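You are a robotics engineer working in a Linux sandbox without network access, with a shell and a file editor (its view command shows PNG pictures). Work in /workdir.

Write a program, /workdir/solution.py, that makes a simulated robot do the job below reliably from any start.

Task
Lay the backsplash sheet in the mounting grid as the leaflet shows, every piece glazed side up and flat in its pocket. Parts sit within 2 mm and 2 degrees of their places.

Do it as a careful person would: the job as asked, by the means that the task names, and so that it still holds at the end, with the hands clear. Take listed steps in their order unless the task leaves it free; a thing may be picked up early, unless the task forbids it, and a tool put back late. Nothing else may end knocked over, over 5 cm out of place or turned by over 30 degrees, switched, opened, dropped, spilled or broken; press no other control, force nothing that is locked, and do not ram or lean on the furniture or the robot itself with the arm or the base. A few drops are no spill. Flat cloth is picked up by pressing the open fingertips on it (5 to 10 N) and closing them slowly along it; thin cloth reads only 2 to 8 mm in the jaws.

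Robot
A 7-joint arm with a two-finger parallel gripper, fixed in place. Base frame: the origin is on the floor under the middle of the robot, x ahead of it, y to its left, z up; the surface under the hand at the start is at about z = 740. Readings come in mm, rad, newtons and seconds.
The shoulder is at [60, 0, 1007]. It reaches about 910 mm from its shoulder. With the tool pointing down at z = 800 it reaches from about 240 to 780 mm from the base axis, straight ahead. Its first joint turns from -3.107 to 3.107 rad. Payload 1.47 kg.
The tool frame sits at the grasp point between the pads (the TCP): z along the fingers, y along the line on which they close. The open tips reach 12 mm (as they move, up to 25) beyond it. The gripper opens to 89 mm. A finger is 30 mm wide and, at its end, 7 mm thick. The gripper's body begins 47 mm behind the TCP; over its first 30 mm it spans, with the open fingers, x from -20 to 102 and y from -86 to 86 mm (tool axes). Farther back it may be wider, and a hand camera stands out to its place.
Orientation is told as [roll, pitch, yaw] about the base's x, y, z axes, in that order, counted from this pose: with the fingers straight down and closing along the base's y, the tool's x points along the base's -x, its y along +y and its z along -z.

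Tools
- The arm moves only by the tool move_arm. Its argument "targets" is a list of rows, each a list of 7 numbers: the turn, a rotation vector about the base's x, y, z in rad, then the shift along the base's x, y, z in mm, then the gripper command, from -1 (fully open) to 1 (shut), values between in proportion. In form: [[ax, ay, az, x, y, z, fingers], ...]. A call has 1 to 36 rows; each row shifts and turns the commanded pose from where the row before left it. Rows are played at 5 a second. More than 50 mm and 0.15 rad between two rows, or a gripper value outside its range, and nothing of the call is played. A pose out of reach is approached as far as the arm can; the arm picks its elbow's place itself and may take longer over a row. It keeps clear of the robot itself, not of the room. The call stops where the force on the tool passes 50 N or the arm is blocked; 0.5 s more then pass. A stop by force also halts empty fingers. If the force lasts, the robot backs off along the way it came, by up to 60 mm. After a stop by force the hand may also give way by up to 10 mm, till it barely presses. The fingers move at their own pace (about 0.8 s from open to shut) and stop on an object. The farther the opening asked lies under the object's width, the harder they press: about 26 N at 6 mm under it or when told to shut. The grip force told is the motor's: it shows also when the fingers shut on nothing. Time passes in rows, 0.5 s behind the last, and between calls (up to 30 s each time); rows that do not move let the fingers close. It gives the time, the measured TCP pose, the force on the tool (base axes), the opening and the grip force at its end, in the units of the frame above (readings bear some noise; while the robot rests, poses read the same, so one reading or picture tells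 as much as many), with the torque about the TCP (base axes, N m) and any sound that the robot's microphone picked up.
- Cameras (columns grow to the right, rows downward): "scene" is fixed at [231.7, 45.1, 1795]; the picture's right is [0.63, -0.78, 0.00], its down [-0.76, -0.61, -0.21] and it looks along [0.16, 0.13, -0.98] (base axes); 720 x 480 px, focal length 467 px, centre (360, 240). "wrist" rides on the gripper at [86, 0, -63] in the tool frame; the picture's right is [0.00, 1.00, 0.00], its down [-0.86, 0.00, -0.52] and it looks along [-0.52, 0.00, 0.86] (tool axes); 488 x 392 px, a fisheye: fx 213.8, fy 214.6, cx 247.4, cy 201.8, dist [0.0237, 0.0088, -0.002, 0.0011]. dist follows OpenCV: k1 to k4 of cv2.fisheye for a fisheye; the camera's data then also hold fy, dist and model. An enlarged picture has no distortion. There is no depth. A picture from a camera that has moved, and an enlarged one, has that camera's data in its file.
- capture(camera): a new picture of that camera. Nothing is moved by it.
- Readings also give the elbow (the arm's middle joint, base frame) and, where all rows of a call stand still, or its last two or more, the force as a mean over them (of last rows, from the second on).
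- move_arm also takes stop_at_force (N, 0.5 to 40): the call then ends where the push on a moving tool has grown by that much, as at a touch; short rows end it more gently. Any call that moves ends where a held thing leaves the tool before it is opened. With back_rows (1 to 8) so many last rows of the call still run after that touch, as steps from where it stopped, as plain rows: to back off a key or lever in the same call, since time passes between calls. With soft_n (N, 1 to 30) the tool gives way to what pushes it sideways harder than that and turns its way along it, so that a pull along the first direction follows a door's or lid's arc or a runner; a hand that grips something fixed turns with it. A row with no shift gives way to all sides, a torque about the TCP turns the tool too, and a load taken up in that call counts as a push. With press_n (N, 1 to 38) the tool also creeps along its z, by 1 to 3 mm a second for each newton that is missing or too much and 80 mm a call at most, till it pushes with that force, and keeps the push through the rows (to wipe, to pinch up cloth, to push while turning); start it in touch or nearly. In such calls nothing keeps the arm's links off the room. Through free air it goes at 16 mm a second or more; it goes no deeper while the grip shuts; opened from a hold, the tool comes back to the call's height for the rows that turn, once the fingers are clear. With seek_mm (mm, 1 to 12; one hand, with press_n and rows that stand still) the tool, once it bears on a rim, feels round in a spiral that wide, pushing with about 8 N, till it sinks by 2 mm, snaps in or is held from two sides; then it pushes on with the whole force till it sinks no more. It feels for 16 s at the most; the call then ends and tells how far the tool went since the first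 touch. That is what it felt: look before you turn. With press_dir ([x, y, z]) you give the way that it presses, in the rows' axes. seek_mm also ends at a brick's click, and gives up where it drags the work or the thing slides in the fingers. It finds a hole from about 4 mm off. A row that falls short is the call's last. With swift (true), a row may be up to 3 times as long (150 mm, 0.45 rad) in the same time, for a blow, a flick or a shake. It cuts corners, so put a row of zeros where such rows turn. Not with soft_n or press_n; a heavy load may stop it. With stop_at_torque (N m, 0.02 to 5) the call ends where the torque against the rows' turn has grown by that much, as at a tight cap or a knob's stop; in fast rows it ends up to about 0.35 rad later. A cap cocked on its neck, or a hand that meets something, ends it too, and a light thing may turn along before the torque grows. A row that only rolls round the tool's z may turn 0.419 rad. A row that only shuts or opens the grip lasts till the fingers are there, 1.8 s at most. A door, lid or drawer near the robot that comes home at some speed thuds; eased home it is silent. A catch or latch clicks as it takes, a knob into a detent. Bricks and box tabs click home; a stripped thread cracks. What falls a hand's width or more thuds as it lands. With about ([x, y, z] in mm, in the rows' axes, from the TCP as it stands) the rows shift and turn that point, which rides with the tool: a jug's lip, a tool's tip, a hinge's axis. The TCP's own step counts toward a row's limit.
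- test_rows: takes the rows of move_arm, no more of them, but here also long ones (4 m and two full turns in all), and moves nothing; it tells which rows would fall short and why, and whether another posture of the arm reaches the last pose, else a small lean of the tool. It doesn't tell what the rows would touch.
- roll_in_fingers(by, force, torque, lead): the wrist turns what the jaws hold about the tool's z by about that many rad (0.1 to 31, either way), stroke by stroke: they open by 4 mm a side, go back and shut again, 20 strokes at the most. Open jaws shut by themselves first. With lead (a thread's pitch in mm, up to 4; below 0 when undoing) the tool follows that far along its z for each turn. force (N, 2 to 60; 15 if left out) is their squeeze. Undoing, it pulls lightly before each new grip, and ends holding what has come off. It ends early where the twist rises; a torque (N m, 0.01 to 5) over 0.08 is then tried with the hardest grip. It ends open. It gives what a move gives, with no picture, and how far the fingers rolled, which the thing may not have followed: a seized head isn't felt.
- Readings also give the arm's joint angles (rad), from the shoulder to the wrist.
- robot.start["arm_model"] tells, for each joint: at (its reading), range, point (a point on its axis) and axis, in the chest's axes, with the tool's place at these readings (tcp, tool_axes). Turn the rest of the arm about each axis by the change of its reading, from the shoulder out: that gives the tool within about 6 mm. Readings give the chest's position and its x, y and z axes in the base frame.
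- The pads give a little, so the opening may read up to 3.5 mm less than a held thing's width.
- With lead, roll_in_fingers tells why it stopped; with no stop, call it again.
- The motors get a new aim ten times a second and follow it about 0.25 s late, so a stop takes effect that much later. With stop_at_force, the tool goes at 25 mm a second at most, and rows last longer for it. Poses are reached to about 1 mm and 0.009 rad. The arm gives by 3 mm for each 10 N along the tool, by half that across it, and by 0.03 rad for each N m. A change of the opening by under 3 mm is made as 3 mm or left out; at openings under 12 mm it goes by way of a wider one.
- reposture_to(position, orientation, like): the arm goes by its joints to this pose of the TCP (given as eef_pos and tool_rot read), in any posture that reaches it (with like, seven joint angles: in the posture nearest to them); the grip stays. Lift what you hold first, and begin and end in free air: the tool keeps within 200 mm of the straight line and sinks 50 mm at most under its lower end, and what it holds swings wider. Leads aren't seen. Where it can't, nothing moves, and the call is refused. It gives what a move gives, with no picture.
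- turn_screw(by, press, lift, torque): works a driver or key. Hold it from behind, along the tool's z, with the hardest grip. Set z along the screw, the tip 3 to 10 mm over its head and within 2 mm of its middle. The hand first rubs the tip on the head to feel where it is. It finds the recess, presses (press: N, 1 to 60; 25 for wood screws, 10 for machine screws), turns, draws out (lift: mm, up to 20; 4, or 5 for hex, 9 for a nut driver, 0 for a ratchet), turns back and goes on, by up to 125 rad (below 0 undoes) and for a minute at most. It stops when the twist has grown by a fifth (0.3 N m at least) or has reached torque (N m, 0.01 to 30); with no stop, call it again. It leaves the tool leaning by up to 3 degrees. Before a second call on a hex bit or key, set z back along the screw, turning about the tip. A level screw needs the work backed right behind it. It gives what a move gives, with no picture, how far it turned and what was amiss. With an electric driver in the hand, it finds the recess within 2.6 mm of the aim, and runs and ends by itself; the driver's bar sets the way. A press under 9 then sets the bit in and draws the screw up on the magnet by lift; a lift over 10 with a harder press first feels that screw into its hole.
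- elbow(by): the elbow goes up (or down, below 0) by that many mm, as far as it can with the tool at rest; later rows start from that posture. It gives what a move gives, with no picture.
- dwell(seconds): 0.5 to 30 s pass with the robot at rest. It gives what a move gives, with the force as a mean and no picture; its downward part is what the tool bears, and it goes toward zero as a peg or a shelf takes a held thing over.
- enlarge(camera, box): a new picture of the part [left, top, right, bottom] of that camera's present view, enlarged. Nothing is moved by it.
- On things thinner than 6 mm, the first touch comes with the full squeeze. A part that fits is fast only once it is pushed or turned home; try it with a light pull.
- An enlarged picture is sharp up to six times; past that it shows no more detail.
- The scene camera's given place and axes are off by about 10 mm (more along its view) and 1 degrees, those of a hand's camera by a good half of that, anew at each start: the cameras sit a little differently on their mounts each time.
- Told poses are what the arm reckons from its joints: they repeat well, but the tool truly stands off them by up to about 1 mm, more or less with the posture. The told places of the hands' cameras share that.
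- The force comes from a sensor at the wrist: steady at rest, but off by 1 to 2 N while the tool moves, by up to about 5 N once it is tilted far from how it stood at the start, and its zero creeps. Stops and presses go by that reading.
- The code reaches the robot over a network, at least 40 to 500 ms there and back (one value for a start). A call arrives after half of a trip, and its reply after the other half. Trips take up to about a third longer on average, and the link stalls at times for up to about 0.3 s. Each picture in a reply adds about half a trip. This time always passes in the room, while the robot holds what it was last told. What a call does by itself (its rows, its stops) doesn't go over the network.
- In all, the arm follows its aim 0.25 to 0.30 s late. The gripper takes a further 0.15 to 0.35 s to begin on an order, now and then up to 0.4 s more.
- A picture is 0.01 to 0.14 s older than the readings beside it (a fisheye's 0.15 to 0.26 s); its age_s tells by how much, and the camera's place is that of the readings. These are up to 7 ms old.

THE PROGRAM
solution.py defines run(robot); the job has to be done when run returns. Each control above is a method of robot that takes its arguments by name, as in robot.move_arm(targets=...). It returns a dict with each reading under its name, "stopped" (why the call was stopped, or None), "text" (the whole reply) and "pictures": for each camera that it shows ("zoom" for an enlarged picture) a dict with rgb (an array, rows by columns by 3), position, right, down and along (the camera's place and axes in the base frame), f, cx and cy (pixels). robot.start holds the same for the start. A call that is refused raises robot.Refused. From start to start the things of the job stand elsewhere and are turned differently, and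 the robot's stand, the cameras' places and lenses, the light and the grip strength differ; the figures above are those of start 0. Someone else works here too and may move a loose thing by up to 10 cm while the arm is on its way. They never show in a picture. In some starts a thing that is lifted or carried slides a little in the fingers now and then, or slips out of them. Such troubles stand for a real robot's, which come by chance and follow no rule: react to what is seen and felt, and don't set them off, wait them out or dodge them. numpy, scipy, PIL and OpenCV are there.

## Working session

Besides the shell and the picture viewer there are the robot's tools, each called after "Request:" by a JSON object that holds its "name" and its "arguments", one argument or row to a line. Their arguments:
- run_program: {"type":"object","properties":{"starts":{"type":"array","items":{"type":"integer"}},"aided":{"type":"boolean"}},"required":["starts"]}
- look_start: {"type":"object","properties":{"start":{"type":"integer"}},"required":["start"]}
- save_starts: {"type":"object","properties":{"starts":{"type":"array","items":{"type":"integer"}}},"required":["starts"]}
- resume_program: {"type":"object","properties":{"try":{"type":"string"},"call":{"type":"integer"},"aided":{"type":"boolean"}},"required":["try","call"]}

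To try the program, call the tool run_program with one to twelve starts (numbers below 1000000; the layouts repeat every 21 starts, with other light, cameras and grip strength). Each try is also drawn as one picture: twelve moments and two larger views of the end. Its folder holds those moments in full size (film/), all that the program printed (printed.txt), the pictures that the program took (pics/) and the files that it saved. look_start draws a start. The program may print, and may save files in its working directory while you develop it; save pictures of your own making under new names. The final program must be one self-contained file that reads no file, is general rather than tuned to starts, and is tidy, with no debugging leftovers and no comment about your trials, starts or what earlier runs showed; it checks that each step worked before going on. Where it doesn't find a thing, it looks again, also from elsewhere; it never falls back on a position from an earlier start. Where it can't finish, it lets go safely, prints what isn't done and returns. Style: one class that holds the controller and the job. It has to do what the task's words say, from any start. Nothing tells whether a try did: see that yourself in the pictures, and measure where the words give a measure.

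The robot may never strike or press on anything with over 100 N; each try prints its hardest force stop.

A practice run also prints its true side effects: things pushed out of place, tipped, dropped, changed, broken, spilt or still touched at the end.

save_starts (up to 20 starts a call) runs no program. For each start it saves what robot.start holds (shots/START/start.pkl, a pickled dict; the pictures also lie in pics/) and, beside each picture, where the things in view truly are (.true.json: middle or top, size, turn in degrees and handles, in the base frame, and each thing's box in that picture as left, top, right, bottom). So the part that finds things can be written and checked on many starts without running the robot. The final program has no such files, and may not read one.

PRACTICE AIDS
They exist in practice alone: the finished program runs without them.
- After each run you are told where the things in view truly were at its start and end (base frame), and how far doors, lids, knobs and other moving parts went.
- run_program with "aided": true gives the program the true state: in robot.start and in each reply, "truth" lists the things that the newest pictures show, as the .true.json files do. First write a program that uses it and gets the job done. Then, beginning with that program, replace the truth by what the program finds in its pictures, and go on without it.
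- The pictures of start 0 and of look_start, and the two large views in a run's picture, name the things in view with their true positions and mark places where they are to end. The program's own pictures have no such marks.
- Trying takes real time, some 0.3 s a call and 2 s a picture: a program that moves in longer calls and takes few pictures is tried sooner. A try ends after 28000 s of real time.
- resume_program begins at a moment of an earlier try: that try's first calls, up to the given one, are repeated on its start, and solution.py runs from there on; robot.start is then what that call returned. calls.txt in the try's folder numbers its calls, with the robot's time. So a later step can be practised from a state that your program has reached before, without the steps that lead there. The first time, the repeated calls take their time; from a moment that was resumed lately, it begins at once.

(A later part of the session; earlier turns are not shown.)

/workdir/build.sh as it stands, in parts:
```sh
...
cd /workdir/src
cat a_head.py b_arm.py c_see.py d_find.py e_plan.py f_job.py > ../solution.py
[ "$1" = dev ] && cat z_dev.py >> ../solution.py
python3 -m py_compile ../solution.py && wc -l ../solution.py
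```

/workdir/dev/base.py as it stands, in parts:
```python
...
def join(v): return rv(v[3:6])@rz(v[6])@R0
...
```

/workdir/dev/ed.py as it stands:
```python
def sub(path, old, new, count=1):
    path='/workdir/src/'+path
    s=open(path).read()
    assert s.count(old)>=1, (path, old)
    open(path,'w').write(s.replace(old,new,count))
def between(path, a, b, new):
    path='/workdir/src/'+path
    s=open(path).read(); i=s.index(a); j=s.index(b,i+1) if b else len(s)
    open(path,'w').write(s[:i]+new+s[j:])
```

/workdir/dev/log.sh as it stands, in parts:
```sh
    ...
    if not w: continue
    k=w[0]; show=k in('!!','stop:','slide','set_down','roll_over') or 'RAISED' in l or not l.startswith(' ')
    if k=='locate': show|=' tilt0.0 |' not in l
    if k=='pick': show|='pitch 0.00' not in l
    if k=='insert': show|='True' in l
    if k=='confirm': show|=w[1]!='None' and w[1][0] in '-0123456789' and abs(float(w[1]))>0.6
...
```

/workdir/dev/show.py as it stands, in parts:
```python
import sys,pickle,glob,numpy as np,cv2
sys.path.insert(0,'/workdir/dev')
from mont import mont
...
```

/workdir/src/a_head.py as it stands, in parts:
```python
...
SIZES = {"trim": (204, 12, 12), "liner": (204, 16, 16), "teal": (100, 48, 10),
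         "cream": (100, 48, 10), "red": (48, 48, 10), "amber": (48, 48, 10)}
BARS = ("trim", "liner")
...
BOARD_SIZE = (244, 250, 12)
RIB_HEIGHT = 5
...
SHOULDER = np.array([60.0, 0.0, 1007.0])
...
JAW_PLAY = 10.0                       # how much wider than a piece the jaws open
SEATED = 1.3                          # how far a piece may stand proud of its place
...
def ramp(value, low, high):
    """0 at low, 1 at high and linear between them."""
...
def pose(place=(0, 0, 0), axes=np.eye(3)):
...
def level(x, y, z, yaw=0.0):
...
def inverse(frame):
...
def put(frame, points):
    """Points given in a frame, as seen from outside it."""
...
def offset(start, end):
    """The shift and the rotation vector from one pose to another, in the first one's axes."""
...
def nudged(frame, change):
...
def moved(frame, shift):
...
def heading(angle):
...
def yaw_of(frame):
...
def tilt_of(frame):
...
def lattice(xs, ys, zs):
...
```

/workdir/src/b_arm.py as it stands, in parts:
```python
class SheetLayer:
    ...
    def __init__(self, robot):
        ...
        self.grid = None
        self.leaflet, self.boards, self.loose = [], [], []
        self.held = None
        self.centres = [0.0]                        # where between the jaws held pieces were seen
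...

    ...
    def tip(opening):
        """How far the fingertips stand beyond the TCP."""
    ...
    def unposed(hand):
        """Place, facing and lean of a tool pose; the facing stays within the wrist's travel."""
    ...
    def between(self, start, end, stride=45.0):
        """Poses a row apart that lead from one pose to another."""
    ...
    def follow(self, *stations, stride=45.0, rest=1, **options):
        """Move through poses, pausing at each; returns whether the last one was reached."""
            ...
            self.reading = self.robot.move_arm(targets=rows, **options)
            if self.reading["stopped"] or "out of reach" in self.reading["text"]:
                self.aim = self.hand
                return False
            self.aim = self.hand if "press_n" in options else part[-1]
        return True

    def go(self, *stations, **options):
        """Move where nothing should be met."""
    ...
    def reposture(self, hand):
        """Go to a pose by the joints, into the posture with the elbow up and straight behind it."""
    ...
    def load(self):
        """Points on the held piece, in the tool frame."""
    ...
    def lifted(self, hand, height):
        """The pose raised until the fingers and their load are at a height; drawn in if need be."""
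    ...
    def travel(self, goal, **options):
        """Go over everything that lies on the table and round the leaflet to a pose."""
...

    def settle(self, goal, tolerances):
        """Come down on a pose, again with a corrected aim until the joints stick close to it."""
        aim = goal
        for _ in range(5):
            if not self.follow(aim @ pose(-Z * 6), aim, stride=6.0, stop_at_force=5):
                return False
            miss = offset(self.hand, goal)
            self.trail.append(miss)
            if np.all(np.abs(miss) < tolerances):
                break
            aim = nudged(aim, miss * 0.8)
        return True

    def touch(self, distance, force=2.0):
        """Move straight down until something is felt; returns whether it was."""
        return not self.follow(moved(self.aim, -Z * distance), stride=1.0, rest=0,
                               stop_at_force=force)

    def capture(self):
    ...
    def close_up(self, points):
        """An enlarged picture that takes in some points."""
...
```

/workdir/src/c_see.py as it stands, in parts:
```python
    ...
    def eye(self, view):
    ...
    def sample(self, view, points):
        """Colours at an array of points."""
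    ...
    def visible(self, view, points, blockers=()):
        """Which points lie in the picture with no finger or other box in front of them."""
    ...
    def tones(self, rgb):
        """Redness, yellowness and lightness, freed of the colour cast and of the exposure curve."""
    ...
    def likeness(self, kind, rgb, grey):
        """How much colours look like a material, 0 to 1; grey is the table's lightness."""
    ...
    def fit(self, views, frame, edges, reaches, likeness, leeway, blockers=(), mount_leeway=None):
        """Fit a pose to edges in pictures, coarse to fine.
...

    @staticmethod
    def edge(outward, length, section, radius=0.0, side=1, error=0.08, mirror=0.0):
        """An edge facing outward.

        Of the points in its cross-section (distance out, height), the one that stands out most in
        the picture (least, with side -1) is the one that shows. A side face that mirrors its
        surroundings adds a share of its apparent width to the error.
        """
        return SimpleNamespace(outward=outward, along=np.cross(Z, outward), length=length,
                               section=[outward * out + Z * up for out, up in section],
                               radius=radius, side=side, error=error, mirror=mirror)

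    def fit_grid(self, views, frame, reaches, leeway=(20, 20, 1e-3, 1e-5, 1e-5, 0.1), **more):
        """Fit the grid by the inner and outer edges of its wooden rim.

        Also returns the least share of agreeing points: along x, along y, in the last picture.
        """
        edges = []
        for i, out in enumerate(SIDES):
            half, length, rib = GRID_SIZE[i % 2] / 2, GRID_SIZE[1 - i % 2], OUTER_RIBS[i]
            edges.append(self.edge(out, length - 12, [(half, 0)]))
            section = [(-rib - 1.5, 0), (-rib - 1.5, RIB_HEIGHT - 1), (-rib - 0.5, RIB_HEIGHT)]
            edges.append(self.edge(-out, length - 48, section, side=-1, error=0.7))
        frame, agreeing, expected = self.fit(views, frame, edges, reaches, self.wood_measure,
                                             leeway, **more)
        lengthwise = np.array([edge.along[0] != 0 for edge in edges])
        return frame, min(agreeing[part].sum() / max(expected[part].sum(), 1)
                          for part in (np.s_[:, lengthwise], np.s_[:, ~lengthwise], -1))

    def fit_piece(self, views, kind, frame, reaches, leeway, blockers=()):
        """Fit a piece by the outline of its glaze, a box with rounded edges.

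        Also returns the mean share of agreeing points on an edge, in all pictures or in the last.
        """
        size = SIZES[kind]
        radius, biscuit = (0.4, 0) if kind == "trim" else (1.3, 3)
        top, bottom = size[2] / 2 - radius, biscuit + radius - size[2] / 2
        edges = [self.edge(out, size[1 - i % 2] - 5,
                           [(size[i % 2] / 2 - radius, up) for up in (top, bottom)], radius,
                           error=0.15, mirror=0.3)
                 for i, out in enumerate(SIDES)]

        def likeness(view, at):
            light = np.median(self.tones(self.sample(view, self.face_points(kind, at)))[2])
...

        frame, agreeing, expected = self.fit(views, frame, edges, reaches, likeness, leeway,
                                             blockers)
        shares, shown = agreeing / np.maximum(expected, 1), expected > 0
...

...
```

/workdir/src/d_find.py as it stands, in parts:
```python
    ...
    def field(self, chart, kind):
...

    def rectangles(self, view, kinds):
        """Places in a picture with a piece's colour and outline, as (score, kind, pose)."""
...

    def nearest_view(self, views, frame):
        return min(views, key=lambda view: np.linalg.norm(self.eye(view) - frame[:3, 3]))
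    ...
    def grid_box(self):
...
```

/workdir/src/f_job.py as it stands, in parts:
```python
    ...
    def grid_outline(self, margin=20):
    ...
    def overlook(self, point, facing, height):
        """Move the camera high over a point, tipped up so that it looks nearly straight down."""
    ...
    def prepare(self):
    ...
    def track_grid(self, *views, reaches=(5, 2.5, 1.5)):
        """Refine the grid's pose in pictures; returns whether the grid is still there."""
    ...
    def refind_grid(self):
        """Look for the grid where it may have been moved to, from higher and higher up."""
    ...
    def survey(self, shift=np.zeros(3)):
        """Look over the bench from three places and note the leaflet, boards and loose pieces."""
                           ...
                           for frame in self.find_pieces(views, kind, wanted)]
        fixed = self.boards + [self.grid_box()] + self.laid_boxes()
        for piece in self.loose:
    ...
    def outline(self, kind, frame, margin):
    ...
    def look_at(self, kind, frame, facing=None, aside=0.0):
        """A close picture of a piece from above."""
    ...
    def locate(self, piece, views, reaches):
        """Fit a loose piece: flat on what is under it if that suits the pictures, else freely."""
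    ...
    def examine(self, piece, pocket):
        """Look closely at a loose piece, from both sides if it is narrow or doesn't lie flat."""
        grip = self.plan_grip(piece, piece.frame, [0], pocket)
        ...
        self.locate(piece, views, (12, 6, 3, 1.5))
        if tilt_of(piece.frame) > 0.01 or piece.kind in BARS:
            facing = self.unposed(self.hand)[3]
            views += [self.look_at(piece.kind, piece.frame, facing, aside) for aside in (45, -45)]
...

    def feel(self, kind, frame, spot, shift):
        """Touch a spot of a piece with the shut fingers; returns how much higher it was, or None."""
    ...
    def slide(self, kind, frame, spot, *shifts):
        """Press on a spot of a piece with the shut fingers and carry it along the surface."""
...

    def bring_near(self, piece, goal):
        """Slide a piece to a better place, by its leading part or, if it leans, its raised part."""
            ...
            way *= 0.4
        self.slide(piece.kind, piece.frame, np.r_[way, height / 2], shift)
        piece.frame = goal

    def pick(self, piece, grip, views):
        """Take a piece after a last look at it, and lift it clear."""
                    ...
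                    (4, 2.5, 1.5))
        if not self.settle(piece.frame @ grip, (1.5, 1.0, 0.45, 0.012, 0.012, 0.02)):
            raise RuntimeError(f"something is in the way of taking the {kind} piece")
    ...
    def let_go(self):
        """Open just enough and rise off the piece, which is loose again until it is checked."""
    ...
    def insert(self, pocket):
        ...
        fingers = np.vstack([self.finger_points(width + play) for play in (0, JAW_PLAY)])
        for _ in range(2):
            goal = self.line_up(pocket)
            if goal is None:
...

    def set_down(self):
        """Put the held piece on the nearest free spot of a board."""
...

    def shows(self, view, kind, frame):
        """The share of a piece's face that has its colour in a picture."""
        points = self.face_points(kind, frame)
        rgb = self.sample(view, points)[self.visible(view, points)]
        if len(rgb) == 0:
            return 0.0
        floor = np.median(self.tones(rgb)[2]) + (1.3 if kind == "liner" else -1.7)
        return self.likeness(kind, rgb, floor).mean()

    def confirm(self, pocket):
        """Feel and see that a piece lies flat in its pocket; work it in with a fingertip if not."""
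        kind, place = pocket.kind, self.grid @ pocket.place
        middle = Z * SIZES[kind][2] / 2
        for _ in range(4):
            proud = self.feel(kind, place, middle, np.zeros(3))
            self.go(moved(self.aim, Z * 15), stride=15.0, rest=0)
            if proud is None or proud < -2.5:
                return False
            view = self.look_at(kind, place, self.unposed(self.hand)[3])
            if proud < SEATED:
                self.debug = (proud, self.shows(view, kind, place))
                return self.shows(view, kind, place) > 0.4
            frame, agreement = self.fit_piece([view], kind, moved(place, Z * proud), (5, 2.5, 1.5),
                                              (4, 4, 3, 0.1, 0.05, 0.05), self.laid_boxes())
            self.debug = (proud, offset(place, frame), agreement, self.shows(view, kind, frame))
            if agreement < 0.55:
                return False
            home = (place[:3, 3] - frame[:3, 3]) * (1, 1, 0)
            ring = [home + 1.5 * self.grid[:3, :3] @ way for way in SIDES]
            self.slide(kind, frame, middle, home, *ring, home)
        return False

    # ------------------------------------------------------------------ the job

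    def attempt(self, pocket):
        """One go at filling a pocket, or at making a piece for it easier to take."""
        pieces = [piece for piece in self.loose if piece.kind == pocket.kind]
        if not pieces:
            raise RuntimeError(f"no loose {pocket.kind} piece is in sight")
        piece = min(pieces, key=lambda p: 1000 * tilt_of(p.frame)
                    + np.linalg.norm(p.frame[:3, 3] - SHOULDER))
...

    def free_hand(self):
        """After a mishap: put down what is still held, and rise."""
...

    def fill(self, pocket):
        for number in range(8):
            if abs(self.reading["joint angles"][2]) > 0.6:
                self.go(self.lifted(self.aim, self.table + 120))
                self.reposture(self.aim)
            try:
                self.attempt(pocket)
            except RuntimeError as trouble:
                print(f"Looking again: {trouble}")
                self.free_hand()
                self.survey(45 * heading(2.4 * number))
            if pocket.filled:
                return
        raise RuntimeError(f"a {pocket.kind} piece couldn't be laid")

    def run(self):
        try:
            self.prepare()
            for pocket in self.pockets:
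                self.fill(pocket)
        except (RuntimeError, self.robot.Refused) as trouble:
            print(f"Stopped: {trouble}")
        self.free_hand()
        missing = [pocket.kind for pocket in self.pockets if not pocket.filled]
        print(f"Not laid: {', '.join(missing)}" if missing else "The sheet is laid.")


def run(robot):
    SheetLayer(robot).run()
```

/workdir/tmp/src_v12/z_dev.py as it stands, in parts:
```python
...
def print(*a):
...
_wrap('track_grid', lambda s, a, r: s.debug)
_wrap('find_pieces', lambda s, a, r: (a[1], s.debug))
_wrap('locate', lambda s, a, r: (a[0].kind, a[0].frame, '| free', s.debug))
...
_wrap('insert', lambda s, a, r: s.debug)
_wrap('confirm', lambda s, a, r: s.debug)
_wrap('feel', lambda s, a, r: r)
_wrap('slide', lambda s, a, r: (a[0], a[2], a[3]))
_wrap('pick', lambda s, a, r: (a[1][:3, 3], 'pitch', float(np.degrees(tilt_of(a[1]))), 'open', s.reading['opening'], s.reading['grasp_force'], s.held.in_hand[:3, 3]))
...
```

View /workdir/tmp/m.png

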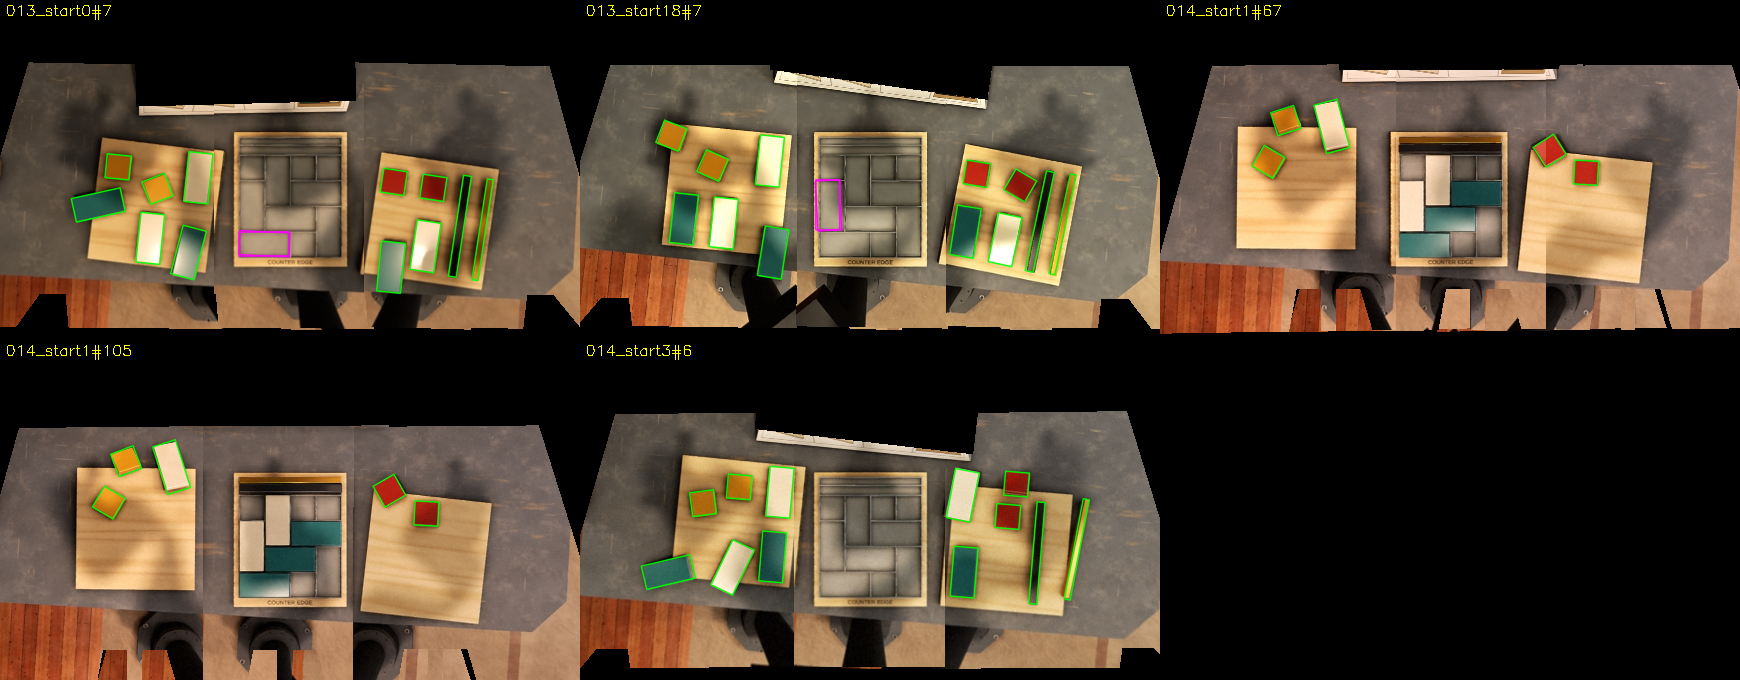

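```bash
cd /workdir; python3 - <<'EOF'
import sys; sys.path.insert(0,'/workdir/dev')
from ed import *
between('d_find.py','    def rectangles','    def nearest_view','''    @staticmethod
    def covers(kind, frame, points, margin):
        """Which points lie within a piece's outline, or within a margin of it."""
        local = np.abs(put(inverse(frame), points)[..., :2])
        return np.all(local < np.divide(SIZES[kind][:2], 2) + margin, -1)

    def pocket_at(self, kind, frame, margin):
        """The pocket of any kind whose outline a piece has, give or take a margin; or None."""
        for pocket in self.pockets:
            if SIZES[pocket.kind] == SIZES[kind] and self.covers(
                    kind, self.grid @ pocket.place, self.outline(kind, frame, 0), margin).all():
                return pocket
        return None

    @staticmethod
    def outline_scores(size, colour, ends, sides, clutter):
        """Scores of an unturned rectangle in 2 mm maps: coloured, smooth and edged all round."""
        def mean(layer, length, width):
            return cv2.blur(layer, (int(max(width, 0) / 4) * 2 + 1, int(length / 4) * 2 + 1))

        length, width, _ = size
        scores = mean(colour, length - 6, width - 6) * (1 - 2 * mean(clutter, length - 12, width - 12))
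        for sign in (1, -1):
            scores *= 0.4 + 0.6 * np.roll(mean(ends, 0, width - 6), sign * length // 4, 0)
            scores *= 0.4 + 0.6 * np.roll(mean(sides, length - 6, 0), sign * width // 4, 1)
        return cv2.GaussianBlur(scores, (3, 3), 0)

    def spot_pieces(self, view, kinds):
        """Places in a picture with a piece's colour and outline, as (score, kind, pose)."""
        span, found = np.arange(-340, 341, 2.0), []
        frame = level(*self.eye(view)[:2], self.table + BOARD_SIZE[2] + 10)
        chart = self.chart([view], frame, span, span, self.leaflet)
        colours = {kind: self.field(chart, kind) for kind in kinds}
        for pocket in self.pockets:
            if pocket.filled and pocket.kind in kinds:
                laid = self.covers(pocket.kind, self.grid @ pocket.place, chart.points, 3)
                colours[pocket.kind][laid] *= 0.6
        layers = [cv2.GaussianBlur(np.log(chart.rgb + 30), (0, 0), 0.6),
                  cv2.erode(np.float32(chart.seen), np.ones((5, 5))), *colours.values()]
        for degrees in range(0, 180, 3):
            spin = cv2.getRotationMatrix2D((len(span) // 2,) * 2, -degrees, 1)
            shades, seen, *turned = (cv2.warpAffine(layer, spin, chart.seen.shape)
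                                     for layer in layers)
            slopes = [np.sqrt(cv2.transform(slope ** 2, np.ones((1, 3)))) * seen
                      for slope in np.gradient(shades, axis=(0, 1))]
            edges = [cv2.dilate(ramp(a - b, 0.02, 0.12), np.ones((3, 3)))
                     for a, b in (slopes, slopes[::-1])]
            clutter = ramp(np.maximum(*slopes), 0.1, 0.3)
            for kind, colour in zip(colours, turned):
                scores = self.outline_scores(SIZES[kind], colour, *edges, clutter)
                peaks = (scores > 0.12) & (scores == cv2.dilate(scores, np.ones((9, 9))))
                found += [(scores[i, j] * (1 - np.hypot(span[i], span[j]) / 2000), kind,
                           frame @ level(0, 0, 0, np.radians(degrees)) @ level(span[i], span[j], -5))
                          for i, j in np.argwhere(peaks)]
        return found

    def find_pieces(self, views):
        """The pieces that are still to be laid, with rough poses, the most distinct first."""
        wanted, found = [pocket.kind for pocket in self.pockets if not pocket.filled], []
        for view in views:
            for score, kind, frame in self.spot_pieces(view, set(wanted)):
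                pocket = self.pocket_at(kind, frame, 9)
                if pocket is None or not (pocket.filled and pocket.kind == kind):
                    found.append(SimpleNamespace(kind=kind, frame=frame,
                                                 score=score / 2 if pocket else score))
        pieces = []
        self.debug = {kind: [] for kind in wanted}
        for piece in sorted(found, key=lambda piece: -piece.score):
            if not any(self.covers(p.kind, p.frame, piece.frame[:3, 3], 3) for p in pieces):
                if len(self.debug[piece.kind]) < 5: self.debug[piece.kind].append((piece.score, piece.frame))
                if piece.kind in wanted:
                    wanted.remove(piece.kind)
                    pieces.append(piece)
        return pieces

''')
between('f_job.py','        self.loose = []\n        for kind in SIZES','        fixed = self.boards','''        self.loose = self.find_pieces(views)
''')
sub('c_see.py','''        top, bottom = size[2] / 2 - radius, biscuit + radius - size[2] / 2
''','''        inset, error = (0.55, 0.28) if kind == "amber" else (0, 0.15)    # its rim mirrors the wood
        top, bottom = size[2] / 2 - radius, biscuit + radius - size[2] / 2
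''')
sub('c_see.py','''for up in (top, bottom)], radius,
                           error=0.15, mirror=0.3)''','''for up in (top, bottom)],
                           radius - inset, error=error, mirror=0.3)''')
sub('b_arm.py','''"out of reach" in self.reading["text"]:
                self.aim = self.hand
''','''"out of reach" in self.reading["text"]:
                self.aim = self.hand
                if self.held and "left the tool" in self.reading["text"]:
                    raise RuntimeError(f"the {self.held.kind} piece has slipped out")
''')
between('b_arm.py','    def settle','    def touch','''    def settle(self, goal, tolerances):
        """Come down on a pose, again with a corrected aim until the joints stick close to it.

        Returns False if something is in the way.
        """
        aim = goal
        for _ in range(5):
            met = not self.follow(aim @ pose(-Z * 6), aim, stride=6.0, stop_at_force=5)
            miss = offset(self.hand, goal)
            self.trail.append(miss)
            if met and miss[2] > 1:
                return False
            if np.all(np.abs(miss) < tolerances):
                break
            aim = nudged(aim, miss * 0.8)
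        return True

''')
sub('f_job.py','''        if tilt_of(piece.frame) > 0.01 or piece.kind in BARS:
''','''        on_grid = self.ground(piece.frame[None, :3, 3], [self.grid_box()], 30)[0] > self.table
        if tilt_of(piece.frame) > 0.01 or on_grid or piece.kind in BARS:
''')
sub('f_job.py','''from both sides if it is narrow or doesn't lie flat''','''also from both sides if one look may mislead''')
between('f_job.py','    def feel(','    def bring_near','''    def feel(self, kind, frame, spot, shift=np.zeros(3), give=0.0):
        """Touch a spot of a piece, which may give way by so much, with the shut fingers.

        Returns how much higher the spot was than thought, or None if nothing was felt.
        """
        hand = self.plan_press(kind, frame, spot, shift)
        self.jaws = 0.0
        if np.linalg.norm(self.aim[:2, 3] - hand[:2, 3]) > 30:
            self.travel(moved(hand, Z * 20))
        else:
            self.go(moved(hand, Z * 20))
        if self.follow(moved(hand, Z * 7), stop_at_force=4, rest=0) and not self.touch(13 + give):
            return None
        tips = lattice((-14, 14), (-6, 6), [self.tip(0)])
        return put(self.hand, tips)[:, 2].mean() - put(hand, tips)[:, 2].mean()

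    def drag(self, *shifts):
        """Press lightly on what the fingers touch, carry it through some shifts and rise."""
        pressing = dict(press_n=4, press_dir=[0, 0, -1])
        self.follow(self.aim, rest=2, **pressing)
        self.follow(*[moved(self.aim, shift) for shift in shifts], stride=4.0, **pressing)
        self.go(moved(self.aim, Z * 20), stride=10.0)

''')
sub('f_job.py','''        self.slide(piece.kind, piece.frame, np.r_[way, height / 2], shift)
''','''        under = put(piece.frame, [np.r_[way, -height / 2]])
        give = max(self.headroom(under, self.boxes(piece), 0), 0)
        if self.feel(piece.kind, piece.frame, np.r_[way, height / 2], shift, give) is None:
            raise RuntimeError(f"the {piece.kind} piece wasn't felt")
        self.drag(shift)
''')
between('f_job.py','    def pick(','        if not self.settle(piece.frame @ grip','''    def approach(self, piece, grip):
        """Bring the open jaws over a piece."""
        self.jaws = SIZES[piece.kind][1] + JAW_PLAY
        above = piece.frame @ grip @ pose(-Z * 25)
        if np.linalg.norm(offset(self.aim, above) * (1, 1, 1, 100, 100, 100)) > 10:
            self.travel(above, rest=2)

    def pick(self, piece, grip):
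        """Take a piece and lift it off."""
        kind, width = piece.kind, SIZES[piece.kind][1]
        self.approach(piece, grip)
''')
between('f_job.py','        for _ in range(2):\n            goal = self.line_up','    def set_down','''        tolerances = (0.4, 0.4, 0.7, 0.02, 0.01, 0.6 / length)
        for _ in range(3):
            goal = self.line_up(pocket)
            if goal is None:
                return False
            bottom = put(goal, self.load())[:, 2].min() - self.grid[2, 3]
            lowest = max(-bottom - 0.5, 0.5 - self.headroom(put(goal, fingers), self.boxes(), 0.5))
            ready = max(RIB_HEIGHT + 1.5 - bottom, lowest)
            if not self.settle(moved(goal, Z * ready), tolerances):
                self.settle(moved(goal, Z * (ready + 4)), tolerances)
            met = self.touch(self.hand[2, 3] - goal[2, 3] - lowest, 4.0)
            miss = self.hand[:3, 3] - goal[:3, 3]
            self.debug = (offset(goal, self.hand), met, lowest, 'try', _)
            if bottom + miss[2] < RIB_HEIGHT - 1.5 or not met and np.hypot(*miss[:2]) < 1.1:
                break
        return True

''')
between('f_job.py','    def shows(self','    def free_hand','''    def shows(self, view, kind, frame):
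        """Whether a piece's face has the colour of its glaze in a picture."""
        points = self.face_points(kind, frame)
        rgb = self.sample(view, points)[self.visible(view, points)]
        self.debug = len(rgb) and self.glaze_measure(view, kind, frame)(rgb).mean()
        return len(rgb) > 0 and self.glaze_measure(view, kind, frame)(rgb).mean() > 0.35

    def confirm(self, pocket):
        """Feel and see that a piece lies flat in its pocket; work it in with a fingertip if not."""
        kind, place = pocket.kind, self.grid @ pocket.place
        middle = Z * SIZES[kind][2] / 2
        for nudges in range(3):
            proud = self.feel(kind, place, middle)
            self.go(moved(self.aim, Z * 15), stride=15.0, rest=0)
            if proud is None or proud < -2.5:
                break
            facing = self.unposed(self.hand)[3]
            if proud < SEATED:
                return any(self.shows(self.look_at(kind, place, facing, aside), kind, place)
                           for aside in (0, 60, -60))
            frame, agreement = self.fit_piece(
                [self.look_at(kind, place, facing)], kind, moved(place, Z * proud), (5, 2.5, 1.5),
                (4, 4, 3, 0.1, 0.05, 0.05), self.laid_boxes())
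            if agreement < 0.55 or nudges == 2:
                break
            self.work_in(kind, frame, place)
        return False

    def work_in(self, kind, frame, place):
        """Drag a piece that lies on the ribs over its pocket, and round there till it drops in."""
        home = (place[:3, 3] - frame[:3, 3]) * (1, 1, 0)
        ahead = np.arctan2(home[1], home[0])
        if self.feel(kind, frame, Z * SIZES[kind][2] / 2) is not None:
            self.drag(*[home + 4 * heading(ahead + angle) for angle in np.arange(5) * np.pi / 2],
                      home)

    # ------------------------------------------------------------------ the job

    def attempt(self, pocket):
        """One go at filling a pocket, or at making a piece for it easier to take."""
        kind = pocket.kind
        pieces = [piece for piece in self.loose if piece.kind == kind]
        if not pieces:
            raise RuntimeError(f"no loose {kind} piece is in sight")
        piece = max(pieces, key=lambda piece: piece.frame[2, 3] / 20 + piece.score
                    - np.linalg.norm(piece.frame[:3, 3] - SHOULDER) / 300)
        views = self.examine(piece, pocket)
        pitches = [0] + [sign * 0.07 * count for count in range(1, 7) for sign in (1, -1)]
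        usable = pitches if kind in BARS else pitches[:3]
        grip = self.plan_grip(piece, piece.frame, usable, pocket)
        home = self.pocket_at(kind, piece.frame, 10)
        if home and home.kind == kind and not home.filled:
            if grip is None or abs(offset(self.grid @ home.place, piece.frame)[2]) < SEATED:
                self.loose = [other for other in self.loose if other is not piece]
                return self.sign_off(home)
        if grip is not None:
            self.approach(piece, grip)
            views.append(self.close_up(self.outline(kind, piece.frame, 10)))
            self.locate(piece, views, (4, 2.5, 1.5))
            if not self.can_take(kind, piece.frame @ grip, self.boxes(piece)):
                grip = self.plan_grip(piece, piece.frame, usable, pocket)
        if grip is None:
            return self.rearrange(piece, pitches)
        self.pick(piece, grip)
        if not self.insert(pocket):
            return self.set_down()
        self.let_go()
        return self.sign_off(pocket)

    def sign_off(self, pocket):
        pocket.filled = self.confirm(pocket)
        if not pocket.filled:
            raise RuntimeError(f"the {pocket.kind} piece didn't go into its pocket")

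    def rearrange(self, piece, pitches):
        """Slide or carry a piece to where it can be taken squarely."""
        goal = self.plan_slide(piece)
        if goal is not None:
            return self.bring_near(piece, goal)
        grip = self.plan_grip(piece, piece.frame, pitches)
        if grip is None:
            raise RuntimeError(f"the {piece.kind} piece can't be taken as it lies")
        self.pick(piece, grip)
        return self.set_down()

''')
between('f_job.py','    def fill(self','def run(robot)','''    def fill(self, pocket):
        for number in range(10):
            try:
                if abs(self.reading["joint angles"][2]) > 0.6:
                    self.go(self.lifted(self.aim, self.table + 120))
                    self.reposture(self.aim)
                self.attempt(pocket)
            except (RuntimeError, self.robot.Refused) as trouble:
                print(f"Looking again: {trouble}")
                self.free_hand()
                self.survey(45 * heading(2.4 * number))
            if pocket.filled:
                return
        raise RuntimeError(f"a {pocket.kind} piece couldn't be laid")

    def inspect(self):
        """Look over the whole sheet; returns whether every piece is still in its pocket."""
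        facing, doubtful = yaw_of(self.grid) + np.pi / 2, self.pockets
        for x in (0, 110, -110):
            self.travel(self.overlook(put(self.grid, (x, -10, 0)), facing, 320), rest=2)
            view = self.close_up(self.grid_outline(30))
            if not self.track_grid(view):
                self.refind_grid()
            doubtful = [p for p in doubtful if not self.shows(view, p.kind, self.grid @ p.place)]
            if not doubtful:
                return True
        for pocket in doubtful:
            pocket.filled = False
        return False

    def run(self):
        try:
            self.prepare()
            for _ in range(3):
                for pocket in self.pockets:
                    if not pocket.filled:
                        self.fill(pocket)
                if self.inspect():
                    break
                self.survey()
        except (RuntimeError, self.robot.Refused) as trouble:
            print(f"Stopped: {trouble}")
        self.free_hand()
        missing = [pocket.kind for pocket in self.pockets if not pocket.filled]
        print(f"Not laid: {', '.join(missing)}" if missing else "The sheet is laid.")


''')
between('c_see.py','        def likeness(view, at):','        frame, agreeing, expected = self.fit(views, frame, edges, reaches, likeness','')
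sub('c_see.py','''        frame, agreeing, expected = self.fit(views, frame, edges, reaches, likeness, leeway,
                                             blockers)''','''        frame, agreeing, expected = self.fit(
            views, frame, edges, reaches, lambda view, at: self.glaze_measure(view, kind, at),
            leeway, blockers)''')
sub('c_see.py','''    @staticmethod
    def face_points''','''    def glaze_measure(self, view, kind, frame):
        """How much colours look like a piece's glaze, in the light that falls on it."""
        light = np.median(self.tones(self.sample(view, self.face_points(kind, frame)))[2])
        return lambda rgb: self.likeness(kind, rgb, light + (1.3 if kind == "liner" else -1.7))

    @staticmethod
    def face_points''')
sub('z_dev.py',"_wrap('find_pieces', lambda s, a, r: (a[1], s.debug))","_wrap('find_pieces', lambda s, a, r: ('trim*', [(k, [c[0] for c in v[:4]]) for k, v in s.debug.items()]))")
sub('z_dev.py',"_wrap('slide', lambda s, a, r: (a[0], a[2], a[3]))","_wrap('drag', lambda s, a, r: a[-1])\n_wrap('inspect', lambda s, a, r: r)")
sub('z_dev.py',"_wrap('confirm', lambda s, a, r: s.debug)","_wrap('confirm', lambda s, a, r: (r, s.debug))")
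EOF
sed -i "s/'slide','set_down'/'drag','set_down'/; s/if k=='insert': show|='True' in l/if k=='insert': show|='try 0' not in l/; s/if k=='confirm':.*/if k=='feel': show|=w[1]=='None' or abs(float(w[1]))>0.6\n    if k=='confirm': show|=w[1]!='True' or float(w[2])<0.6/" dev/log.sh
./build.sh dev; cd dev; python3 surveys.py '014_start3' '013_start18'
```

```text
1518 ../solution.py
014_start3#6 ['weak trim 0.33']
014_start3#44 ['decoy teal 0.41', 'decoy teal 0.39']
013_start18#7 ['decoy cream 0.48', 'decoy cream 0.46']
013_start18#75 ['decoy cream 0.36']
trim 3 true low [0.33 0.67 0.78] false high [0.16]
liner 3 true low [0.59 0.75 0.77] false high [0.24 0.19 0.15]
teal 10 true low [0.73 0.8  0.89 0.91 0.91] false high [0.41 0.14 0.13]
cream 18 true low [0.8  0.86 0.89 0.91 0.92] false high [0.48 0.36 0.32 0.31 0.29]
red 16 true low [0.6  0.61 0.7  0.89 0.9 ] false high [0.26 0.25 0.19 0.19 0.19]
amber 16 true low [0.88 0.89 0.89 0.89 0.91] false high []
```

Request:
{"name": "run_program", "arguments": {
  "starts": [1,2,4,12,16,19]
}}

```text
start 1: the program ran to its end; ended at 647 s after 369 calls; force stops 0; side effects: none; picture: runs/015_start1/film.png
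truly, at the start (base frame, mm): tile mounting grid middle [424.0, 409.0, 748.0], turned -42.0 degrees; herringbone tile middle [222.0, 529.0, 757.0], turned 48.0 degrees; herringbone tile middle [163.0, 583.0, 757.0], turned 48.0 degrees; herringbone tile middle [46.0, 634.0, 757.0], turned -46.0 degrees; herringbone tile middle [344.0, 679.0, 757.0], turned 61.0 degrees; herringbone tile middle [509.0, 232.0, 757.0], turned 42.0 degrees; herringbone tile middle [563.0, 172.0, 757.0], turned 42.0 degrees; accent tile middle [283.0, 749.0, 753.0], turned -20.0 degrees; accent tile middle [637.0, 350.0, 757.0], turned -101.0 degrees; accent tile middle [662.0, 267.0, 757.0], turned -133.0 degrees; accent tile middle [201.0, 707.0, 757.0], turned 17.0 degrees; pencil liner middle [642.0, 159.0, 760.0], turned 42.0 degrees; brass edge trim middle [641.0, 98.0, 758.0], turned -134.0 degrees; trim board middle [603.0, 202.0, 746.0], turned -48.0 degrees
truly, at the end (base frame, mm): tile mounting grid middle [424.0, 409.0, 748.0], turned -42.0 degrees; herringbone tile middle [397.0, 380.0, 757.0], turned -42.0 degrees; herringbone tile middle [311.0, 514.0, 745.0], turned 48.0 degrees; herringbone tile middle [324.0, 375.0, 757.0], turned -42.0 degrees; herringbone tile middle [430.0, 455.0, 757.0], turned 48.0 degrees; herringbone tile middle [470.0, 384.0, 757.0], turned -41.0 degrees; herringbone tile middle [356.0, 450.0, 757.0], turned 48.0 degrees; accent tile middle [283.0, 749.0, 753.0], turned -20.0 degrees; accent tile middle [637.0, 350.0, 757.0], turned -101.0 degrees; accent tile middle [662.0, 267.0, 757.0], turned -133.0 degrees; accent tile middle [201.0, 707.0, 757.0], turned 17.0 degrees; pencil liner middle [490.0, 484.0, 760.0], turned -41.0 degrees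; brass edge trim middle [503.0, 497.0, 758.0], turned 139.0 degrees; trim board middle [603.0, 202.0, 746.0], turned -48.0 degrees
Looking again: the teal piece has slipped out
Looking again: the cream piece has slipped out
Looking again: the cream piece can't be taken as it lies
Looking again: the cream piece can't be taken as it lies
Looking again: the cream piece can't be taken as it lies
Looking again: the cream piece can't be taken as it lies
Looking again: the cream piece can't be taken as it lies
Looking again: the cream piece can't be taken as it lies
Looking again: the cream piece can't be taken as it lies
Looking again: the cream piece can't be taken as it lies
Looking again: the cream piece can't be taken as it lies
Looking again: the cream piece can't be taken as it lies
Looking again: the cream piece can't be taken as it lies
Stopped: a cream piece couldn't be laid
Not laid: cream, red, red, amber, amber

start 2: the program ran to its end; ended at 433 s after 266 calls; force stops 1, the hardest at 50 N; side effects: none; picture: runs/015_start2/film.png
truly, at the start (base frame, mm): tile mounting grid middle [418.0, 436.0, 748.0], turned -45.0 degrees; herringbone tile middle [219.0, 512.0, 757.0], turned 128.0 degrees; herringbone tile middle [161.0, 611.0, 757.0], turned 47.0 degrees; herringbone tile middle [61.0, 640.0, 755.0], turned 18.0 degrees; herringbone tile middle [334.0, 599.0, 757.0], turned 68.0 degrees; herringbone tile middle [505.0, 261.0, 757.0], turned 45.0 degrees; herringbone tile middle [562.0, 205.0, 757.0], turned 45.0 degrees; accent tile middle [270.0, 659.0, 757.0], turned 44.0 degrees; accent tile middle [620.0, 404.0, 755.0], turned 159.0 degrees; accent tile middle [645.0, 288.0, 757.0], turned 45.0 degrees; accent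 tile middle [257.0, 750.0, 757.0], turned -57.0 degrees; pencil liner middle [642.0, 195.0, 760.0], turned 45.0 degrees; brass edge trim middle [675.0, 163.0, 758.0], turned 45.0 degrees; trim board middle [601.0, 236.0, 746.0], turned -45.0 degrees
truly, at the end (base frame, mm): tile mounting grid middle [419.0, 436.0, 748.0], turned -45.0 degrees; herringbone tile middle [219.0, 512.0, 757.0], turned 128.0 degrees; herringbone tile middle [161.0, 611.0, 757.0], turned 47.0 degrees; herringbone tile middle [61.0, 640.0, 755.0], turned 18.0 degrees; herringbone tile middle [334.0, 599.0, 757.0], turned 68.0 degrees; herringbone tile middle [505.0, 261.0, 757.0], turned 45.0 degrees; herringbone tile middle [562.0, 205.0, 757.0], turned 45.0 degrees; accent tile middle [270.0, 659.0, 757.0], turned 44.0 degrees; accent tile middle [620.0, 404.0, 755.0], turned 159.0 degrees; accent tile middle [645.0, 288.0, 757.0], turned 45.0 degrees; accent tile middle [257.0, 750.0, 757.0], turned -57.0 degrees; pencil liner middle [491.0, 507.0, 762.0], turned 135.0 degrees; brass edge trim middle [503.0, 520.0, 758.0], turned 135.0 degrees; trim board middle [601.0, 236.0, 746.0], turned -45.0 degrees
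Looking again: the liner piece has slipped out
Looking again: the liner piece isn't where it was seen
Looking again: the liner piece isn't where it was seen
Looking again: the liner piece isn't where it was seen
Looking again: the liner piece isn't where it was seen
Looking again: the liner piece isn't where it was seen
Looking again: the liner piece didn't go into its pocket
Looking again: the liner piece didn't go into its pocket
Looking again: the liner piece isn't where it was seen
Looking again: the liner piece isn't where it was seen
Stopped: a liner piece couldn't be laid
Not laid: liner, teal, teal, teal, cream, cream, cream, red, red, amber, amber

start 4: the program ran to its end; ended at 84 s after 51 calls; force stops 0; side effects: none; picture: runs/015_start4/film.png
truly, at the start (base frame, mm): tile mounting grid middle [446.0, 407.0, 748.0], turned -42.0 degrees; herringbone tile middle [249.0, 497.0, 757.0], turned 43.0 degrees; herringbone tile middle [217.0, 587.0, 757.0], turned -147.0 degrees; herringbone tile middle [130.0, 523.0, 754.0], turned -34.0 degrees; herringbone tile middle [164.0, 659.0, 757.0], turned 63.0 degrees; herringbone tile middle [537.0, 198.0, 757.0], turned 49.0 degrees; herringbone tile middle [597.0, 146.0, 757.0], turned 49.0 degrees; accent tile middle [338.0, 677.0, 757.0], turned 104.0 degrees; accent tile middle [649.0, 351.0, 753.0], turned -31.0 degrees; accent tile middle [691.0, 280.0, 757.0], turned 123.0 degrees; accent tile middle [289.0, 745.0, 755.0], turned -82.0 degrees; pencil liner middle [678.0, 143.0, 760.0], turned 49.0 degrees; brass edge trim middle [713.0, 113.0, 758.0], turned 49.0 degrees; trim board middle [634.0, 181.0, 746.0], turned -41.0 degrees
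truly, at the end (base frame, mm): tile mounting grid middle [446.0, 407.0, 748.0], turned -42.0 degrees; herringbone tile middle [249.0, 497.0, 757.0], turned 43.0 degrees; herringbone tile middle [217.0, 587.0, 757.0], turned -147.0 degrees; herringbone tile middle [130.0, 523.0, 754.0], turned -34.0 degrees; herringbone tile middle [164.0, 659.0, 757.0], turned 63.0 degrees; herringbone tile middle [537.0, 198.0, 757.0], turned 49.0 degrees; herringbone tile middle [597.0, 146.0, 757.0], turned 49.0 degrees; accent tile middle [338.0, 677.0, 757.0], turned 104.0 degrees; accent tile middle [649.0, 351.0, 753.0], turned -31.0 degrees; accent tile middle [691.0, 280.0, 757.0], turned 123.0 degrees; accent tile middle [289.0, 745.0, 755.0], turned -82.0 degrees; pencil liner middle [678.0, 143.0, 760.0], turned 49.0 degrees; brass edge trim middle [713.0, 113.0, 758.0], turned 49.0 degrees; trim board middle [634.0, 181.0, 746.0], turned -41.0 degrees
Looking again: the mounting grid isn't to be seen
Stopped: it found no way there; nothing moved
Not laid: trim, liner, teal, teal, teal, cream, cream, cream, red, red, amber, amber

start 12: the program ran to its end; ended at 607 s after 365 calls; force stops 0; side effects: none; picture: runs/015_start12/film.png
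truly, at the start (base frame, mm): tile mounting grid middle [404.0, 434.0, 748.0], turned -43.0 degrees; herringbone tile middle [229.0, 515.0, 757.0], turned 45.0 degrees; herringbone tile middle [172.0, 571.0, 757.0], turned 45.0 degrees; herringbone tile middle [123.0, 666.0, 757.0], turned -6.0 degrees; herringbone tile middle [322.0, 608.0, 757.0], turned 45.0 degrees; herringbone tile middle [501.0, 271.0, 757.0], turned 46.0 degrees; herringbone tile middle [559.0, 215.0, 757.0], turned 46.0 degrees; accent tile middle [292.0, 675.0, 757.0], turned -67.0 degrees; accent tile middle [606.0, 376.0, 757.0], turned 86.0 degrees; accent tile middle [675.0, 334.0, 757.0], turned -162.0 degrees; accent tile middle [191.0, 783.0, 753.0], turned -17.0 degrees; pencil liner middle [639.0, 207.0, 760.0], turned 46.0 degrees; brass edge trim middle [754.0, 215.0, 755.0], turned 25.0 degrees; tile board middle [219.0, 618.0, 746.0], turned -45.0 degrees; backsplash leaflet middle [570.0, 722.0, 873.0], turned -34.0 degrees; trim board middle [597.0, 248.0, 746.0], turned -44.0 degrees
truly, at the end (base frame, mm): tile mounting grid middle [404.0, 434.0, 748.0], turned -43.0 degrees; herringbone tile middle [377.0, 405.0, 757.0], turned 137.0 degrees; herringbone tile middle [410.0, 480.0, 757.0], turned 47.0 degrees; herringbone tile middle [303.0, 402.0, 757.0], turned -43.0 degrees; herringbone tile middle [416.0, 333.0, 757.0], turned 47.0 degrees; herringbone tile middle [450.0, 408.0, 757.0], turned -43.0 degrees; herringbone tile middle [337.0, 477.0, 757.0], turned 47.0 degrees; accent tile middle [504.0, 429.0, 757.0], turned -133.0 degrees; accent tile middle [390.0, 534.0, 757.0], turned 137.0 degrees; accent tile middle [466.0, 463.0, 757.0], turned -133.0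 degrees; accent tile middle [360.0, 350.0, 757.0], turned -43.0 degrees; pencil liner middle [472.0, 507.0, 760.0], turned 137.0 degrees; brass edge trim middle [484.0, 521.0, 758.0], turned 137.0 degrees; trim board middle [597.0, 248.0, 746.0], turned -44.0 degrees; tile board middle [219.0, 618.0, 746.0], turned -45.0 degrees
truly, parts that move: kettle switch turns from 0 (shut) to 14 (open) degrees: 0 at the start, 0 to 0 on the way, 0 at the end
The sheet is laid.

start 16: the program ran to its end; ended at 512 s after 287 calls; force stops 0; side effects: none; picture: runs/015_start16/film.png
truly, at the start (base frame, mm): tile mounting grid middle [488.0, 449.0, 748.0], turned -45.0 degrees; herringbone tile middle [276.0, 514.0, 757.0], turned 42.0 degrees; herringbone tile middle [245.0, 597.0, 757.0], turned -131.0 degrees; herringbone tile middle [106.0, 606.0, 755.0], turned -45.0 degrees; herringbone tile middle [414.0, 621.0, 757.0], turned 26.0 degrees; herringbone tile middle [556.0, 276.0, 757.0], turned 49.0 degrees; herringbone tile middle [633.0, 205.0, 757.0], turned 45.0 degrees; accent tile middle [175.0, 661.0, 757.0], turned 64.0 degrees; accent tile middle [660.0, 345.0, 757.0], turned 45.0 degrees; accent tile middle [716.0, 288.0, 757.0], turned 45.0 degrees; accent tile middle [269.0, 765.0, 757.0], turned 121.0 degrees; pencil liner middle [713.0, 195.0, 760.0], turned 45.0 degrees; brass edge trim middle [745.0, 163.0, 758.0], turned 45.0 degrees; tile board middle [272.0, 618.0, 746.0], turned -48.0 degrees
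truly, at the end (base frame, mm): tile mounting grid middle [488.0, 449.0, 748.0], turned -45.0 degrees; herringbone tile middle [341.0, 482.0, 754.0], turned 44.0 degrees; herringbone tile middle [245.0, 597.0, 757.0], turned -131.0 degrees; herringbone tile middle [106.0, 606.0, 755.0], turned -45.0 degrees; herringbone tile middle [414.0, 621.0, 757.0], turned 26.0 degrees; herringbone tile middle [533.0, 420.0, 757.0], turned -45.0 degrees; herringbone tile middle [633.0, 205.0, 757.0], turned 45.0 degrees; accent tile middle [175.0, 661.0, 757.0], turned 64.0 degrees; accent tile middle [660.0, 345.0, 757.0], turned 45.0 degrees; accent tile middle [716.0, 288.0, 757.0], turned 45.0 degrees; accent tile middle [269.0, 765.0, 757.0], turned 121.0 degrees; pencil liner middle [558.0, 520.0, 760.0], turned 135.0 degrees; brass edge trim middle [572.0, 532.0, 758.0], turned 135.0 degrees; tile board middle [272.0, 618.0, 746.0], turned -48.0 degrees; backsplash leaflet middle [616.0, 728.0, 873.0], turned -45.0 degrees
Looking again: the liner piece isn't where it was seen
Looking again: the liner piece has slipped out
Looking again: the liner piece isn't where it was seen
Looking again: the teal piece has slipped out
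Looking again: the teal piece has slipped out
Looking again: the teal piece isn't where it was seen
Looking again: the teal piece isn't where it was seen
Looking again: the teal piece isn't where it was seen
Looking again: the teal piece isn't where it was seen
Stopped: a teal piece couldn't be laid
Not laid: teal, teal, cream, cream, cream, red, red, amber, amber

start 19: the program ran to its end; ended at 672 s after 426 calls; force stops 0; side effects: none; picture: runs/015_start19/film.png
truly, at the start (base frame, mm): tile mounting grid middle [350.0, 339.0, 748.0], turned -46.0 degrees; herringbone tile middle [151.0, 444.0, 757.0], turned 42.0 degrees; herringbone tile middle [3.0, 503.0, 754.0], turned -56.0 degrees; herringbone tile middle [45.0, 613.0, 757.0], turned 54.0 degrees; herringbone tile middle [249.0, 532.0, 757.0], turned 42.0 degrees; herringbone tile middle [436.0, 174.0, 757.0], turned 42.0 degrees; herringbone tile middle [489.0, 114.0, 757.0], turned 42.0 degrees; accent tile middle [197.0, 593.0, 757.0], turned 42.0 degrees; accent tile middle [550.0, 265.0, 757.0], turned -170.0 degrees; accent tile middle [577.0, 193.0, 757.0], turned 42.0 degrees; accent tile middle [154.0, 725.0, 756.0], turned -169.0 degrees; pencil liner middle [569.0, 101.0, 760.0], turned 42.0 degrees; brass edge trim middle [599.0, 67.0, 758.0], turned 42.0 degrees; trim board middle [530.0, 144.0, 746.0], turned -48.0 degrees
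truly, at the end (base frame, mm): tile mounting grid middle [350.0, 339.0, 748.0], turned -46.0 degrees; herringbone tile middle [321.0, 311.0, 757.0], turned 134.0 degrees; herringbone tile middle [356.0, 237.0, 757.0], turned -136.0 degrees; herringbone tile middle [247.0, 313.0, 757.0], turned 134.0 degrees; herringbone tile middle [360.0, 384.0, 757.0], turned 44.0 degrees; herringbone tile middle [394.0, 309.0, 757.0], turned -46.0 degrees; herringbone tile middle [286.0, 386.0, 757.0], turned 43.0 degrees; accent tile middle [450.0, 327.0, 757.0], turned 44.0 degrees; accent tile middle [414.0, 365.0, 757.0], turned -136.0 degrees; accent tile middle [343.0, 440.0, 757.0], turned 43.0 degrees; accent tile middle [301.0, 257.0, 757.0], turned 134.0 degrees; pencil liner middle [422.0, 408.0, 760.0], turned 134.0 degrees; brass edge trim middle [435.0, 421.0, 758.0], turned 134.0 degrees; trim board middle [530.0, 144.0, 746.0], turned -48.0 degrees; backsplash leaflet middle [586.0, 544.0, 873.0], turned -37.0 degrees
Looking again: the liner piece isn't where it was seen
Looking again: the red piece has slipped out
The sheet is laid.
```

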